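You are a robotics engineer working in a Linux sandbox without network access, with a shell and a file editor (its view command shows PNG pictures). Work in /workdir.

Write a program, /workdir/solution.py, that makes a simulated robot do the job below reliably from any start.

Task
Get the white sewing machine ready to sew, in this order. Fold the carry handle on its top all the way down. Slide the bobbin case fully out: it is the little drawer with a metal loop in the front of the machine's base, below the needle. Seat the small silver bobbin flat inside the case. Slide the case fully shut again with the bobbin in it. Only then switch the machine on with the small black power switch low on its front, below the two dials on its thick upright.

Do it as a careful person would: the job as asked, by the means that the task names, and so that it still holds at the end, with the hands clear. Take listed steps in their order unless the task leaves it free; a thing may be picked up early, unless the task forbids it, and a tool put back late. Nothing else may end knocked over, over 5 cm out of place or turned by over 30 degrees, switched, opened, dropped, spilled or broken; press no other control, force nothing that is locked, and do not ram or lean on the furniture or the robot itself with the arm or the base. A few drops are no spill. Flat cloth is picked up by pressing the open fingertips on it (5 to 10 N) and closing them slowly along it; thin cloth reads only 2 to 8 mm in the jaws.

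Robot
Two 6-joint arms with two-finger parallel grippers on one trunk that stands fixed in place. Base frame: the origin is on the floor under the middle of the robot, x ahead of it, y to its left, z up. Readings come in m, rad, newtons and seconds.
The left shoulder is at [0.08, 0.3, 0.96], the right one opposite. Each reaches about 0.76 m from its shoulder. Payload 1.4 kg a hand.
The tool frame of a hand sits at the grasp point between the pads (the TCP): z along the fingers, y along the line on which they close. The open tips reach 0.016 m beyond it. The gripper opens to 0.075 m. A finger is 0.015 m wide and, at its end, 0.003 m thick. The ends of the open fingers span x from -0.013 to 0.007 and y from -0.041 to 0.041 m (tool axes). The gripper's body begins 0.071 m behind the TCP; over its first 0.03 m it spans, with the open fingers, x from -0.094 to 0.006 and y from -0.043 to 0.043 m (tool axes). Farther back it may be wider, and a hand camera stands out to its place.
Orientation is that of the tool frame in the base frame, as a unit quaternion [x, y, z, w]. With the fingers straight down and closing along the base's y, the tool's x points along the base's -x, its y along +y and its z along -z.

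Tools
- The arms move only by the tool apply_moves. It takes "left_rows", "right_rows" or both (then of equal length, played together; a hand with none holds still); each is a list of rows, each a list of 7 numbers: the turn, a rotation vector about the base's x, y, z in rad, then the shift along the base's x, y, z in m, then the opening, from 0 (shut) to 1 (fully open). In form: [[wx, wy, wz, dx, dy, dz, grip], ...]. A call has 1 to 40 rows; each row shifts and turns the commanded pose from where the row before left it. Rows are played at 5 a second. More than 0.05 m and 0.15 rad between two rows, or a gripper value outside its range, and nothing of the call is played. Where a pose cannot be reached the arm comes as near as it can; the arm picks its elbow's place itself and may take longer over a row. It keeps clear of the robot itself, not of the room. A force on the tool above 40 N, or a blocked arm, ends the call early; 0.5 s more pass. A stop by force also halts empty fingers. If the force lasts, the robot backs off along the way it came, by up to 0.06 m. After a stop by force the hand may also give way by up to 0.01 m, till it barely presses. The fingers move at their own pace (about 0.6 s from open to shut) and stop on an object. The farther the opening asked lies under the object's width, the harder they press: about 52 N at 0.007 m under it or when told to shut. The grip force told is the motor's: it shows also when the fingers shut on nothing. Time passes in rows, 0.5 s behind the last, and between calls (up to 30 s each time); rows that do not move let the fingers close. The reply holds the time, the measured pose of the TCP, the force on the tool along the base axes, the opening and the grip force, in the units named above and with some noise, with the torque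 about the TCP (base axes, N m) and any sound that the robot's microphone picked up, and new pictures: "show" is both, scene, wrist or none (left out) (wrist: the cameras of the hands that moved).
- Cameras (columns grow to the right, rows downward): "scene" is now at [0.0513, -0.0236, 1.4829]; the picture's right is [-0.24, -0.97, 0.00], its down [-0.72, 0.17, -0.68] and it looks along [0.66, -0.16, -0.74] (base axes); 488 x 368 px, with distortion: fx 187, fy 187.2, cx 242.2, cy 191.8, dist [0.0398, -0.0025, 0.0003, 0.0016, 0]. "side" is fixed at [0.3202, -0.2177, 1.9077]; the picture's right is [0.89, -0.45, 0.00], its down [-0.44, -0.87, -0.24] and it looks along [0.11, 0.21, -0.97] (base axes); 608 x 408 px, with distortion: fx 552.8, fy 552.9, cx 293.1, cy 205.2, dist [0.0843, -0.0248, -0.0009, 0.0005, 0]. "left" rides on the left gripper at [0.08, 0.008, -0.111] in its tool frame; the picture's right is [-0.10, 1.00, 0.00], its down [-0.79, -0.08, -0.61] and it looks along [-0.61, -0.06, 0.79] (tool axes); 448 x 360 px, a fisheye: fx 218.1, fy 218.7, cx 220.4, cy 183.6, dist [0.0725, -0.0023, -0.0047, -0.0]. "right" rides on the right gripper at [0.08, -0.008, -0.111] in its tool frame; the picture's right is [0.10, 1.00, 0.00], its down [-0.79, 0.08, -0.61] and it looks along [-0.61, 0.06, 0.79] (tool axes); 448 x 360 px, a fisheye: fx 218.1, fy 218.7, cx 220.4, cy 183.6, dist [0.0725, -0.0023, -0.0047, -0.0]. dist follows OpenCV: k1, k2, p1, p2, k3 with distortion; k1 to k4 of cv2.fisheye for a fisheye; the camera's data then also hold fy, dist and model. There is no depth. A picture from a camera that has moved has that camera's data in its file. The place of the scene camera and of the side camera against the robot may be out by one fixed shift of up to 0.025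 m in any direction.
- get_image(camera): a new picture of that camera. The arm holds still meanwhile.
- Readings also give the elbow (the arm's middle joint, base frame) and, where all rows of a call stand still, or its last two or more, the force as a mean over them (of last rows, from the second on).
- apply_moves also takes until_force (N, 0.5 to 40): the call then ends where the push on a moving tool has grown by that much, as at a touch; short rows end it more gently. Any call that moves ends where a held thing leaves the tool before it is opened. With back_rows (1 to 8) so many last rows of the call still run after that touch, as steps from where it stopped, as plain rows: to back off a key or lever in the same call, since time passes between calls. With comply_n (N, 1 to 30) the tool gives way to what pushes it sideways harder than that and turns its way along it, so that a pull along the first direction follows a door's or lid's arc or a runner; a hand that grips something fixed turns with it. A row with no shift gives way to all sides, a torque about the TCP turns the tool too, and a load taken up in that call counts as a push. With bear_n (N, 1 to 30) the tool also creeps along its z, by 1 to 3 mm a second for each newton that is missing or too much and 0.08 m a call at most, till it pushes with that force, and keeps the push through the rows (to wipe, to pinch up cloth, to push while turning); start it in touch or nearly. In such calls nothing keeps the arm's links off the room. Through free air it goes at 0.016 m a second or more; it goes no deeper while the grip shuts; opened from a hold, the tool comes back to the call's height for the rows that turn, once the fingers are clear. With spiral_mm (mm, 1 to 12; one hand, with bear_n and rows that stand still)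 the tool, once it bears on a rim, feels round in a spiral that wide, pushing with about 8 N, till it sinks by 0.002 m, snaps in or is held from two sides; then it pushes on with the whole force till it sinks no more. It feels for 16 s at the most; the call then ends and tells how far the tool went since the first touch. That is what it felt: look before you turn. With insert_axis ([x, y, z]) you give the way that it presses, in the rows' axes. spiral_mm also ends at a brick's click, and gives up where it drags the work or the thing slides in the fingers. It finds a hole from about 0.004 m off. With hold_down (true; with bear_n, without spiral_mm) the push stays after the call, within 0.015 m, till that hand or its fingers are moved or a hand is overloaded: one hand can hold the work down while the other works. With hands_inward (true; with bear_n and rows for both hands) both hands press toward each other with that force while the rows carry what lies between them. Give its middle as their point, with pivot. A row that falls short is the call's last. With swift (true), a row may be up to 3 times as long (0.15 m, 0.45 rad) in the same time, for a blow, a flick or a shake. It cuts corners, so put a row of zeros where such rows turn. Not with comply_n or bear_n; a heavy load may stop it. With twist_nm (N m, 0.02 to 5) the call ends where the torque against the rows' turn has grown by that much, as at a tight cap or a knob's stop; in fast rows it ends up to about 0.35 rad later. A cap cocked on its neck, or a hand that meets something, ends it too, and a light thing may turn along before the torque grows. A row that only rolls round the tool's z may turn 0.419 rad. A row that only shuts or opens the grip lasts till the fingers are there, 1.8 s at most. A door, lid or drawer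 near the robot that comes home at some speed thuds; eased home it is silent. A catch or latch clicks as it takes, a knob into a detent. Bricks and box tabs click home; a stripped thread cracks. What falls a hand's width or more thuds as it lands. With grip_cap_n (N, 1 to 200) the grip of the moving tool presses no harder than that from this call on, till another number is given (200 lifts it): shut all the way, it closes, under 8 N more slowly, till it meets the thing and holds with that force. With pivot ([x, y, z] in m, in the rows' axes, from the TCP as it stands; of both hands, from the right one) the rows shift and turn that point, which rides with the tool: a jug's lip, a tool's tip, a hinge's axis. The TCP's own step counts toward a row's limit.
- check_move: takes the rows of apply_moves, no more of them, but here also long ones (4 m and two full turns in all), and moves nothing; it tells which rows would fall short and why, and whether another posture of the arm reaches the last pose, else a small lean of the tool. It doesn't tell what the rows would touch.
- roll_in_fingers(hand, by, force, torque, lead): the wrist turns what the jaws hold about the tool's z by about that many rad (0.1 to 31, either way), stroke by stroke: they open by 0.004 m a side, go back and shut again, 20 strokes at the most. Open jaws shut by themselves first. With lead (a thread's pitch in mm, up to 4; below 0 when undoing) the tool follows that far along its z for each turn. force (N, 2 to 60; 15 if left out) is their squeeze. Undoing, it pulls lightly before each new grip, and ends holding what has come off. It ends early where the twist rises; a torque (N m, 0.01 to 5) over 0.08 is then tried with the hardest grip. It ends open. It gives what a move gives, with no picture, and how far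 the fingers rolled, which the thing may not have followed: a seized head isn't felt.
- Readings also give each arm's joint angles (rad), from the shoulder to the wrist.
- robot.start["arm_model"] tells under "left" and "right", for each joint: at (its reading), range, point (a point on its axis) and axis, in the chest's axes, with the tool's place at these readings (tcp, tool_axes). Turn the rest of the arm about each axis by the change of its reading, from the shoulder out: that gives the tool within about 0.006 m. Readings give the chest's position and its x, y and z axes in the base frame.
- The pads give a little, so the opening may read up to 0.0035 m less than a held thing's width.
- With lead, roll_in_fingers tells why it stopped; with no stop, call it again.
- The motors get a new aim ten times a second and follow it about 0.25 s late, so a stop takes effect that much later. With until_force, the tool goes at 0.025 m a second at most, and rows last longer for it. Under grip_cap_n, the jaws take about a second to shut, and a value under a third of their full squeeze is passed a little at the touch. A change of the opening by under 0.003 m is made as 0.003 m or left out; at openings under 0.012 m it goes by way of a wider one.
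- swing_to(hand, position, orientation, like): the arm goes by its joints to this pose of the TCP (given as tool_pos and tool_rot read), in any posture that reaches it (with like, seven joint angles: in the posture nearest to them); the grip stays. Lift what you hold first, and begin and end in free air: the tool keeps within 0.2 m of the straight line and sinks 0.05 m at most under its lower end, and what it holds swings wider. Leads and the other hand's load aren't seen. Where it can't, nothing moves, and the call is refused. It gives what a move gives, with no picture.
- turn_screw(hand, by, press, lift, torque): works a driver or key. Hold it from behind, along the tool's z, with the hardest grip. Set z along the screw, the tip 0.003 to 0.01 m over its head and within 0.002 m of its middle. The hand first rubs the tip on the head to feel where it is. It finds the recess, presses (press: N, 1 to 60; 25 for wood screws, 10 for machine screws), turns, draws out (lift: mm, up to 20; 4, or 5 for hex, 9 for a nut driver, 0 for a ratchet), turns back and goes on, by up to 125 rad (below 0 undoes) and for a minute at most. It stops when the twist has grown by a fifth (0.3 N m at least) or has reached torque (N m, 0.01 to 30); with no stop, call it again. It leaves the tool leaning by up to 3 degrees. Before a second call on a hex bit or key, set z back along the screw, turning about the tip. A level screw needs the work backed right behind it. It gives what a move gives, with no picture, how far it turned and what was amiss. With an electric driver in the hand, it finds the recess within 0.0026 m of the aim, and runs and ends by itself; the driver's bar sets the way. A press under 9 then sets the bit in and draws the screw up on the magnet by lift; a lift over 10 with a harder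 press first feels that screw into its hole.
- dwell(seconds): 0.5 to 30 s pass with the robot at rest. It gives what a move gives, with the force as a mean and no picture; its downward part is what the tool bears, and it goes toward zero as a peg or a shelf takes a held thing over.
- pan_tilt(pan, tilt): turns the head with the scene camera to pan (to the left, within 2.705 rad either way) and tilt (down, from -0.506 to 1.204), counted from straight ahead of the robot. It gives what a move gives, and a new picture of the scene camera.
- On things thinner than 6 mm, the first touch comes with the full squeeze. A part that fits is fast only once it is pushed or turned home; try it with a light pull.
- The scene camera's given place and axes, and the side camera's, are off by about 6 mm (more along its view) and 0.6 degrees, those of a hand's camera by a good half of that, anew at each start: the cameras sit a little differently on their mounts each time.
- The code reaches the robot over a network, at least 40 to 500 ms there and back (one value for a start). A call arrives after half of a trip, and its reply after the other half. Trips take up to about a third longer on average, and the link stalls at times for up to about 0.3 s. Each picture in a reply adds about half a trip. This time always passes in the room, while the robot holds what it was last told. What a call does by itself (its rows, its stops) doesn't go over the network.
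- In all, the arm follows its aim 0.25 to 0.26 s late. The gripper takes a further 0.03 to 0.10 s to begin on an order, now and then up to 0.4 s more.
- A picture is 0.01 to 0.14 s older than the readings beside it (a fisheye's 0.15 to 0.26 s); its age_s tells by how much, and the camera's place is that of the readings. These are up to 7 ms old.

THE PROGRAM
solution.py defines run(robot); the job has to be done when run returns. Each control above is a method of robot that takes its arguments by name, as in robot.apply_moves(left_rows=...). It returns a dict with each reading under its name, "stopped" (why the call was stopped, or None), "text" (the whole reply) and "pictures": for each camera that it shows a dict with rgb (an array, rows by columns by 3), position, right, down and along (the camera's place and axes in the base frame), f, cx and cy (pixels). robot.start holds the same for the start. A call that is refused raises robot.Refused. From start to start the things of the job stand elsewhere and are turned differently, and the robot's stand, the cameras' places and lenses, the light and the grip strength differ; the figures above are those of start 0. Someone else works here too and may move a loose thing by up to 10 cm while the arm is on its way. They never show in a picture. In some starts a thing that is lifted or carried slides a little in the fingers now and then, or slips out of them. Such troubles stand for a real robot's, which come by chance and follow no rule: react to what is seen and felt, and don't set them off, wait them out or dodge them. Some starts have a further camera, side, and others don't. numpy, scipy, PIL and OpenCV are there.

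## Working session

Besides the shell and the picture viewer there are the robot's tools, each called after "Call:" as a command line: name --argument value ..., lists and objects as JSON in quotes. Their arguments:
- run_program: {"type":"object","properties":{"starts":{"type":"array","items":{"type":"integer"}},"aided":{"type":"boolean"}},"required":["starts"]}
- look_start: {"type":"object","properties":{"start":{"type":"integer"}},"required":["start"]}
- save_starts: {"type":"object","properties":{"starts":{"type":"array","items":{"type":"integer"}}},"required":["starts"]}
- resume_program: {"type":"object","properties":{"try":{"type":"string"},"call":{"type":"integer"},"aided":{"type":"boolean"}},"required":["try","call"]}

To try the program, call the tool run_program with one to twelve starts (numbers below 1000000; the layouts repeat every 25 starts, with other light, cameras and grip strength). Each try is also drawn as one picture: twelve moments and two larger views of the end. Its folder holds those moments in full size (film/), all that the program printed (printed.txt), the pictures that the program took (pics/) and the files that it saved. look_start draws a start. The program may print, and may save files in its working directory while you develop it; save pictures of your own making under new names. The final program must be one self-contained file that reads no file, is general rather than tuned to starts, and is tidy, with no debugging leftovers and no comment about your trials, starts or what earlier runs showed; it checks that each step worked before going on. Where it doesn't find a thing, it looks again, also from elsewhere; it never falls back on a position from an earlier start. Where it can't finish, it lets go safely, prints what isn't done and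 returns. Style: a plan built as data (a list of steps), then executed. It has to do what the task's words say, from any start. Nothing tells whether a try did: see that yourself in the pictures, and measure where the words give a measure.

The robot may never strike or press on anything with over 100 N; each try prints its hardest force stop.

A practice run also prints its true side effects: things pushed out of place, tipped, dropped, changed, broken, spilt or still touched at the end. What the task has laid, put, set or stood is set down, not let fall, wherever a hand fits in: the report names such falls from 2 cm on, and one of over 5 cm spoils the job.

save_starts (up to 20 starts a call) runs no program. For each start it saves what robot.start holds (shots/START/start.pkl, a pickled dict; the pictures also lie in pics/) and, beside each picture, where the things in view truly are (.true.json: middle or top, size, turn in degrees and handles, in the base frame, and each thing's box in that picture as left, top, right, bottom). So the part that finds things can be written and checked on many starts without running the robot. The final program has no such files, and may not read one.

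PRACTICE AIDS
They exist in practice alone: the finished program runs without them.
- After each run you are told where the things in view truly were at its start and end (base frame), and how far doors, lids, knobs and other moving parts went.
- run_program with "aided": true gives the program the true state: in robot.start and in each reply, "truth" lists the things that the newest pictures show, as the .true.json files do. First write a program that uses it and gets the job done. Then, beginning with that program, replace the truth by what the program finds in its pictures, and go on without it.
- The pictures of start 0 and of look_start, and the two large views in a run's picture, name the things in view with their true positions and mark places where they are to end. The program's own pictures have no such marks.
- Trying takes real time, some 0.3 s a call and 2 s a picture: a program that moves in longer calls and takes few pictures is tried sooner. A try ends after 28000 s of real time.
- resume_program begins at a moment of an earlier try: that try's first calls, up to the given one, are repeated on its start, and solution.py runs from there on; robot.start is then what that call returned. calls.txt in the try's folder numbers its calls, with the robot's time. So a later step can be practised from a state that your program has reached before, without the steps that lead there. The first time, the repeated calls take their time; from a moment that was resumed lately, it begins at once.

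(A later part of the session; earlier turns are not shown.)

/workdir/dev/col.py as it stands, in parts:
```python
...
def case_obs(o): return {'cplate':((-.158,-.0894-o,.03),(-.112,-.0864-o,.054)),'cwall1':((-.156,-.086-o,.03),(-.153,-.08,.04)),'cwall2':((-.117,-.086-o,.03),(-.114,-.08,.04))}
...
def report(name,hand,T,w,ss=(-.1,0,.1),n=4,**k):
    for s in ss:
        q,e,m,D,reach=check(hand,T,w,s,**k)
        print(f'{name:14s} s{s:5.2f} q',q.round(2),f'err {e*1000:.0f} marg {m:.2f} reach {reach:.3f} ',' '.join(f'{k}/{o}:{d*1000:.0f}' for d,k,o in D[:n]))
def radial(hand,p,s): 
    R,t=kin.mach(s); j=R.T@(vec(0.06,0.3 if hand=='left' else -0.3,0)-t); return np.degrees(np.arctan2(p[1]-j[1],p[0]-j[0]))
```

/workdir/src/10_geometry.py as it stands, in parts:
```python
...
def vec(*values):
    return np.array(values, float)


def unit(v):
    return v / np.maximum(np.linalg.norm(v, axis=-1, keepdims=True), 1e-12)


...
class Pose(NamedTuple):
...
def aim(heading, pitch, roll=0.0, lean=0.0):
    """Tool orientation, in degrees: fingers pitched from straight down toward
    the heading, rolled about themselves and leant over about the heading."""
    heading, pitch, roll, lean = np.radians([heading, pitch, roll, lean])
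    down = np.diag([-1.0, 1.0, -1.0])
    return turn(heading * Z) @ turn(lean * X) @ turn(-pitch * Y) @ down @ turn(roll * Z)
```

```bash
cd /workdir; sed -n '18,55p;140,176p' runs/009_start21/printed.txt | cut -c1-150 | paste -sd' ' | sed 's/push/\npush/g; s/home/\nhome/g; s/ look/\nlook/g;s/relax/\nrelax/g' | tr -s ' ' | cut -c1-190
```

```text
shut l t22.3 at [-139.7 -109.8 46.4] miss [-0.1 -1. 6.5] [ 0.3 -0.6 -0.2] F [ 0.3 0.1 -0.8] w 0.0071 
push 2 l t23.5 at [-139.4 -114.2 46.8] miss [-1. 9.1 1.4] [1.6 0.2 0.8] F [ 0.5 -1.3 -0.8] w 0.0071 0.0002 [] ([0.651, -0.099], -45.0) 
push 2 l t24.3 at [-139.4 -114.6 47. ] miss [-1. 13.1 1.5] [1.6 0.2 0.7] F [-0. -2. 0.1] w 0.0071 0.0003 [] ([0.651, -0.099], -45.0) 
push 3 l t25.1 at [-139.4 -115.4 46.9] miss [-1.5 19.5 1.9] [2.4 0.3 1.2] F [-0.3 -3. 0.5] w 0.0071 0.0003 [] ([0.651, -0.099], -45.0) 
push 4 l t26.0 at [-139.3 -118.4 46.9] miss [-2.1 24.1 2.3] [3.2 0.3 1.7] F [-0.2 -3.7 0.3] w 0.007 0.0029 [] ([0.651, -0.099], -45.0) 
push 4 l t26.8 at [-139.4 -122. 47. ] miss [-2.1 23.5 2.3] [3.3 0.3 1.6] F [-0.2 -3.6 0.1] w 0.007 0.0065 [] ([0.651, -0.099], -45.0) 
push 4 l t27.6 at [-139.3 -125.6 46.9] miss [-2.1 23.6 2.1] [3.3 0.4 1.6] F [-0.1 -3.6 0.1] w 0.007 0.0103 [] ([0.651, -0.099], -45.0) 
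push 4 l t28.4 at [-139.5 -129.5 46.8] miss [-2.3 23.3 1.9] [3.2 0.2 1.5] F [-0.7 -3.7 0.8] w 0.007 0.014 [] ([0.651, -0.099], -45.0) 
push 4 l t29.2 at [-139.4 -133. 46.9] miss [-2.1 23.7 1.9] [3.2 0.4 1.4] F [-0.4 -3.7 0.5] w 0.007 0.0176 [] ([0.651, -0.099], -45.0) 
push 4 l t30.1 at [-139.4 -137.1 47. ] miss [-2.2 23.2 1.9] [3.2 0.4 1.6] F [-0.3 -3.6 0.3] w 0.007 0.0215 [] ([0.651, -0.099], -45.0) 
push 4 l t30.9 at [-139.7 -141.2 46.6] miss [-2.4 23.1 1.4] [3.2 0.4 1.5] F [-0.4 -3.6 0.5] w 0.007 0.0254 [] ([0.651, -0.099], -45.0) 
push 4 l t31.7 at [-139.7 -144.6 47. ] miss [-2.5 23.9 1.7] [3.1 0.4 1.5] F [-0.7 -3.8 1. ] w 0.007 0.0288 [] ([0.651, -0.099], -45.0) 
push 4 l t32.5 at [-139.4 -148.9 47.1] miss [-2.1 23. 1.7] [3. 0.4 1.4] F [-0.6 -3.6 0.8] w 0.007 0.0331 [] ([0.651, -0.099], -45.0) 
push 4 l t33.4 at [-139.8 -153.8 47. ] miss [-2.6 22.4 1.5] [3.1 0.5 1.5] F [-0.2 -3.4 0.3] w 0.007 0.0379 [] ([0.651, -0.099], -45.0) 
push 4 l t34.2 at [-139.6 -158.4 46.9] miss [-2.3 22.8 1.3] [3.1 0.6 1.5] F [-0.2 -3.5 0.3] w 0.007 0.0427 [] ([0.651, -0.099], -45.0) 
push 4 l t35.0 at [-139.7 -163.4 47. ] miss [-2.5 22.5 1.3] [3.1 0.6 1.5] F [-0.1 -3.4 0.2] w 0.007 0.0475 [] ([0.651, -0.099], -45.0) 
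push 4 l t35.8 at [-139.7 -168. 47. ] miss [-2.5 22.8 1.2] [3.1 0.7 1.5] F [ 0.1 -3.4 0. ] w 0.007 0.052 [] ([0.651, -0.099], -45.0) 
home l t36.8 at [-139.5 -168.7 47.3] miss [-2.9 33.8 0.9] [4.7 0.7 3.2] F [-0.2 -4.9 0.1] w 0.007 0.052 [] ([0.651, -0.099], -45.0) 
look 44 0.61 103 d [-0.7 5.5 0.4] [0.3 0.1 0.6] now [-140.2 -163.2 47.8] case 0.052 
relax l t38.6 at [-140.4 -159.3 47.8] miss [-0.2 3.9 0. ] [0.5 0. 0.4] F [-0.1 -0.6 0.2] w 0.007 0.052 
look 144 0.80 160 d [-1.2 2.5 3.9] [ 0.7 1.2 -2.4] now [ 120.3 -173.8 102.8] case -0.0 sw r t129.8 at [ 132.4 -106.5 103.7] miss [-0.9 -1.5 6. ] [ 0.8 -0.4 0.1] F [ 1.9 3. -1.2] w 0.0 
look 146 0.74 156 d [ 0.9 -0.7 1.2] [ 0.2 -0.1 -0.2] now [ 133.4 -107.2 104.9] case -0.0 sw set r t131.0 at [ 133.7 -105.2 98. ] miss [ 0.4 -0.2 0.2] [-0.1 0.1 -0.1] F [ 1.8 3. -1.1] w 0.0 i
look 150 0.72 141 d [0.1 0.2 0.2] [-0.2 -0.3 -0.3] now [133.4 -84.9 98.8] case -0.0 
push 2 r t134.5 at [141.8 -89.8 100.2] miss [-3.3 1.1 -2.5] [-0.3 0.5 0.4] F [ 0.3 -0.3 0.3] w 0.0 0.0 [] ([0.651, -0.099], -45.0) 
push 2 r t135.3 at [143.3 -86.6 104.9] miss [-9.9 4.5 2.2] [0.2 0.3 1.5] F [ 1.5 0.1 -0.2] w 0.0 0.0 [] ([0.651, -0.099], -45.0) 
push 3 r t136.1 at [144.2 -87.4 102.7] miss [-16.3 6.8 -1.8] [-0.2 1.1 3. ] F [ 3.5 1.4 -0.3] w 0.0 0.0 [] ([0.651, -0.099], -45.0) 
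push 4 r t136.9 at [144.8 -87.5 100.3] miss [-22.5 9.7 -6.2] [-0.6 2. 4.3] F [ 4.6 1.5 -0.1] w 0.0 0.0 [] ([0.651, -0.099], -45.0) 
push 5 r t137.8 at [145.1 -87.5 97. ] miss [-28.6 12.8 -11.7] [-0.8 2.7 5.5] F [5.2 0.8 0. ] w 0.0 0.0001 [] ([0.651, -0.099], -45.0) 
push 6 r t138.7 at [145.5 -87.6 95.9] miss [-34.4 15.6 -15. ] [-1. 3.4 6.7] F [6.3 1. 0.1] w 0.0 0.0001 [] ([0.651, -0.099], -45.0) 
push 7 r t139.5 at [146.2 -87.9 95.4] miss [-40. 18.4 -17.6] [-1.3 3.8 8. ] F [7.5 1.3 0.1] w 0.0 0.0001 [] ([0.651, -0.099], -45.0) 
push 8 r t140.3 at [147.1 -88.2 94.2] miss [-45.8 21.1 -20.9] [-1.7 4.7 9.1] F [8.4 1.2 0.5] w 0.0 0.0007 [] ([0.651, -0.099], -45.0) 
push 9 r t141.2 at [152.6 -88.3 97.2] miss [-46.9 24. -20.3] [-1.5 4.6 9.8] F [8.7 0.9 0.5] w 0.0 0.0065 [] ([0.651, -0.099], -45.0) 
push 9 r t142.0 at [156.6 -88.5 95.3] miss [-48.1 24.4 -21.9] [-1.5 4.7 9.8] F [8.5 0.5 0.5] w 0.0 0.01 [] ([0.651, -0.099], -45.0) 
home r t143.0 at [158.3 -89.2 91.2] miss [-56.2 30.6 -24.8] [-1.7 5.1 11.5] F [ 8.8 -1.3 0.9] w 0.0 0.01 [] ([0.651, -0.099], -45.0) 
look 162 0.78 136 d [-7.1 4.6 -1.7] [-0.2 0.2 1.1] now [151.3 -84.6 89.5] case -0.0 
relax r t145.4 at [146.8 -82.5 88.8] miss [-4.5 2.2 -0.7] [0.1 0.4 0.8] F [ 0.7 -0. -0.1] w 0.0 0.01 
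look 165 0.77 130 d [ 5.5 -3.3 -0.6] [-0.3 -0.1 -0.8] now [ 146.8 -106.8 73.6] case 0.0 
look 167 0.79 138 d [ 0.8 -0. -0.4] [0.2 0. 0.2] now [ 145.7 -147.9 63.2] case 0.0 0.01 ([0.651, -0.099], -45.0)
```

```bash
cd /workdir/dev; cat > t16.py <<'E'
from col import *
bar=vec(-0.005,0.01,0.335)
for s in(-.1,0,.1):
    h=radial('right',bar,s); print(s,h)
    for pitch in (72,60):
      rot=aim(h,pitch); way=unit(rot[:,2]*(1,1,0))
      for d,z in((0.22,-0.02),(0.17,-0.01),(-0.005,0.02),(0.03,-0.03)):
        report(f'h{pitch} {d}','right',Pose(rot,bar-d*way+z*Z),0.0,ss=(s,),n=2)
report('post','right',Pose(aim(90,35),vec(0.03,-0.27,0.14)),0.075,n=2)
report('swview','right',Pose(aim(80,55,-90),vec(0.14,-0.13,0.135)),0.0,n=3)
rot=aim(80,80,-90); report('sw','right',Pose(rot,vec(0.142,-0.0705,0.095)-rot@vec(0.006,0,0.016)),0.0,n=4)
report('hub','left',Pose(aim(0,15,lean=5),vec(-0.26,-0.14,0.14)),0.045,n=2)
for p in (10,18,25):
  rot=aim(0,p,lean=10); report(f'place{p}','left',Pose(rot,vec(-0.135,-0.108,0.039)-rot@vec(0,0,0.011)),0.027,n=5,extra=case_obs(0.052))
E
python3 t16.py
```

```text
-0.1 82.96309452114129
h72 0.22       s-0.10 q [ 0.66 -0.53  2.29  0.12  1.57 -0.  ] err 0 marg 0.77 reach 0.269  tip/tdial:133 tip/arm:144
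h72 0.17       s-0.10 q [ 0.66 -0.32  2.13  0.08  1.57 -0.  ] err 0 marg 0.93 reach 0.303  tip/tdial:94 tip/arm:98
h72 -0.005     s-0.10 q [ 0.66  0.37  1.31  0.21  1.57 -0.  ] err 0 marg 1.27 reach 0.445  tip/arm:53 finger/arm:57
h72 0.03       s-0.10 q [ 0.66  0.22  1.69 -0.03  1.57 -0.  ] err 0 marg 1.36 reach 0.386  tip/arm:3 finger/arm:7
h60 0.22       s-0.10 q [ 0.66 -0.39  2.05  0.44  1.57 -0.  ] err 0 marg 1.01 reach 0.320  tip/tdial:133 tip/arm:144
h60 0.17       s-0.10 q [ 0.66 -0.2   1.87  0.42  1.57 -0.  ] err 0 marg 1.12 reach 0.354  tip/tdial:95 tip/arm:97
h60 -0.005     s-0.10 q [ 0.66  0.57  0.83  0.69  1.57 -0.  ] err 0 marg 0.80 reach 0.494  tip/arm:50 finger/arm:57
h60 0.03       s-0.10 q [ 0.66  0.34  1.38  0.38  1.57 -0.  ] err 0 marg 1.16 reach 0.435  tip/arm:0 finger/arm:7
0 73.36035319460287
h72 0.22       s 0.00 q [ 0.49 -0.44  2.24  0.08  1.57 -0.  ] err 0 marg 0.81 reach 0.279  tip/tdial:125 tip/arm:136
h72 0.17       s 0.00 q [ 0.49 -0.24  2.07  0.05  1.57 -0.  ] err 0 marg 0.98 reach 0.315  tip/tdial:87 tip/arm:92
h72 -0.005     s 0.00 q [ 0.49  0.46  1.18  0.25  1.57 -0.  ] err 0 marg 1.14 reach 0.461  camera/tdial:50 tip/arm:53
h72 0.03       s 0.00 q [ 0.49  0.3   1.59 -0.01  1.57 -0.  ] err 0 marg 1.46 reach 0.403  tip/arm:3 finger/arm:7
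h60 0.22       s 0.00 q [ 0.49 -0.31  2.    0.41  1.57 -0.  ] err 0 marg 1.06 reach 0.330  tip/tdial:125 tip/arm:136
h60 0.17       s 0.00 q [ 0.49 -0.12  1.81  0.41  1.57 -0.  ] err 0 marg 1.13 reach 0.366  tip/tdial:88 tip/arm:92
h60 -0.005     s 0.00 q [ 0.49  0.72  0.56  0.8   1.57 -0.  ] err 0 marg 0.53 reach 0.509  tip/arm:50 finger/arm:57
h60 0.03       s 0.00 q [ 0.49  0.42  1.26  0.41  1.57 -0.  ] err 0 marg 1.12 reach 0.451  tip/arm:0 finger/arm:7
0.1 64.62526300856901
h72 0.22       s 0.10 q [ 0.34 -0.29  2.15  0.03  1.57 -0.  ] err 0 marg 0.90 reach 0.298  tip/tdial:117 tip/arm:125
h72 0.17       s 0.10 q [ 0.34 -0.1   1.96  0.03  1.57 -0.  ] err 0 marg 1.10 reach 0.338  tip/tdial:80 tip/arm:84
h72 -0.005     s 0.10 q [ 0.34  0.64  0.89  0.36  1.57 -0.  ] err 0 marg 0.85 reach 0.490  camera/tdial:44 camera/arm:48
h72 0.03       s 0.10 q [ 0.34  0.45  1.39  0.05  1.57 -0.  ] err 0 marg 1.36 reach 0.433  tip/arm:3 finger/arm:7
h60 0.22       s 0.10 q [ 0.34 -0.18  1.9   0.38  1.57 -0.  ] err 0 marg 1.16 reach 0.350  tip/tdial:117 tip/arm:125
h60 0.17       s 0.10 q [ 0.34  0.02  1.68  0.4   1.57 -0.  ] err 0 marg 1.14 reach 0.388  tip/tdial:80 tip/arm:83
h60 -0.005     s 0.10 q [ 0.34  1.03  0.03  1.02  1.57 -0.  ] err 22 marg 0.00 reach 0.514  tip/arm:50 finger/arm:57
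h60 0.03       s 0.10 q [ 0.34  0.6   0.99  0.5   1.57 -0.  ] err 0 marg 0.96 reach 0.480  tip/arm:0 finger/arm:7
post           s-0.10 q [ 0.36 -0.16  2.33  0.41  1.33 -0.36] err 0 marg 0.73 reach 0.260  carriage/sdial:136 tip/table:140
post           s 0.00 q [ 0.06  0.07  2.09  0.5   1.18 -0.63] err 0 marg 0.96 reach 0.310  carriage/sdial:136 tip/table:140
post           s 0.10 q [-0.14  0.35  1.73  0.66  1.1  -0.83] err 0 marg 0.88 reach 0.379  carriage/sdial:136 tip/table:140
swview         s-0.10 q [ 0.33  0.27  2.28 -0.35  1.34 -1.73] err 0 marg 0.33 reach 0.271  tip/ldial:30 finger/ldial:37 tip/upright:51
swview         s 0.00 q [ 0.1   0.44  2.01 -0.21  1.16 -1.88] err 0 marg 0.18 reach 0.326  tip/ldial:30 finger/ldial:37 tip/upright:51
swview         s 0.10 q [-0.07  0.67  1.63  0.01  1.03 -2.  ] err 0 marg 0.05 reach 0.397  tip/ldial:30 finger/ldial:37 tip/upright:51
sw             s-0.10 q [ 0.38  0.76  2.32 -1.33  1.35 -1.61] err 0 marg 0.20 reach 0.261  tip/upright:5 finger/upright:16 tip/base:22 finger/base:23
sw             s 0.00 q [ 0.15  0.83  2.09 -1.16  1.12 -1.66] err 0 marg 0.38 reach 0.311  tip/upright:5 finger/upright:16 tip/base:22 finger/base:23
sw             s 0.10 q [-0.02  0.96  1.75 -0.93  0.95 -1.7 ] err 0 marg 0.36 reach 0.376  tip/upright:5 finger/upright:16 tip/base:22 finger/base:23
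hub            s-0.10 q [ 0.87 -0.16  2.24  0.8   1.68  0.06] err 0 marg 0.73 reach 0.279  carriage/arm:31 carriage/head:31
hub            s 0.00 q [0.84 0.22 1.85 0.81 1.67 0.03] err 0 marg 0.72 reach 0.357  carriage/arm:31 carriage/head:31
hub            s 0.10 q [0.83 0.6  1.31 0.97 1.67 0.02] err 0 marg 0.56 reach 0.445  carriage/arm:31 carriage/head:31
place10        s-0.10 q [ 0.8   0.51  1.84  0.62  1.74 -0.02] err 0 marg 0.92 reach 0.359  finger/base:5 tip/base:6 finger/cplate:6 tip/cwall2:6 finger/cwall2:9
place10        s 0.00 q [ 0.79  0.87  1.22  0.88  1.74 -0.02] err 0 marg 0.66 reach 0.456  finger/base:5 tip/base:6 finger/cplate:6 tip/cwall2:6 finger/cwall2:9
place10        s 0.10 q [ 0.79  1.29  0.43  1.22  1.74 -0.03] err 36 marg 0.31 reach 0.514  finger/base:5 tip/base:6 finger/cplate:6 tip/cwall2:6 finger/cwall2:9
place18        s-0.10 q [ 0.8   0.4   2.02  0.4   1.74 -0.04] err 0 marg 1.03 reach 0.324  finger/base:4 tip/base:6 finger/cplate:6 tip/cwall2:8 finger/cwall1:10
place18        s 0.00 q [ 0.79  0.73  1.48  0.61  1.74 -0.05] err 0 marg 0.92 reach 0.420  finger/base:4 tip/base:6 finger/cplate:6 tip/cwall2:8 finger/cwall1:10
place18        s 0.10 q [ 0.79  1.38  0.24  1.2   1.74 -0.05] err 1 marg 0.21 reach 0.516  finger/base:4 tip/base:6 finger/cplate:6 tip/cwall2:8 finger/cwall1:10
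place25        s-0.10 q [ 0.8   0.32  2.18  0.21  1.73 -0.06] err 0 marg 0.88 reach 0.293  finger/base:3 finger/cplate:5 tip/base:6 finger/cwall1:9 tip/cwall1:9
place25        s 0.00 q [ 0.79  0.63  1.67  0.39  1.73 -0.07] err 0 marg 1.14 reach 0.389  finger/base:3 finger/cplate:5 tip/base:6 finger/cwall1:9 tip/cwall1:9
place25        s 0.10 q [ 0.79  1.05  0.92  0.73  1.73 -0.07] err 0 marg 0.80 reach 0.487  finger/base:3 finger/cplate:5 tip/base:6 finger/cwall1:9 tip/cwall1:9
```

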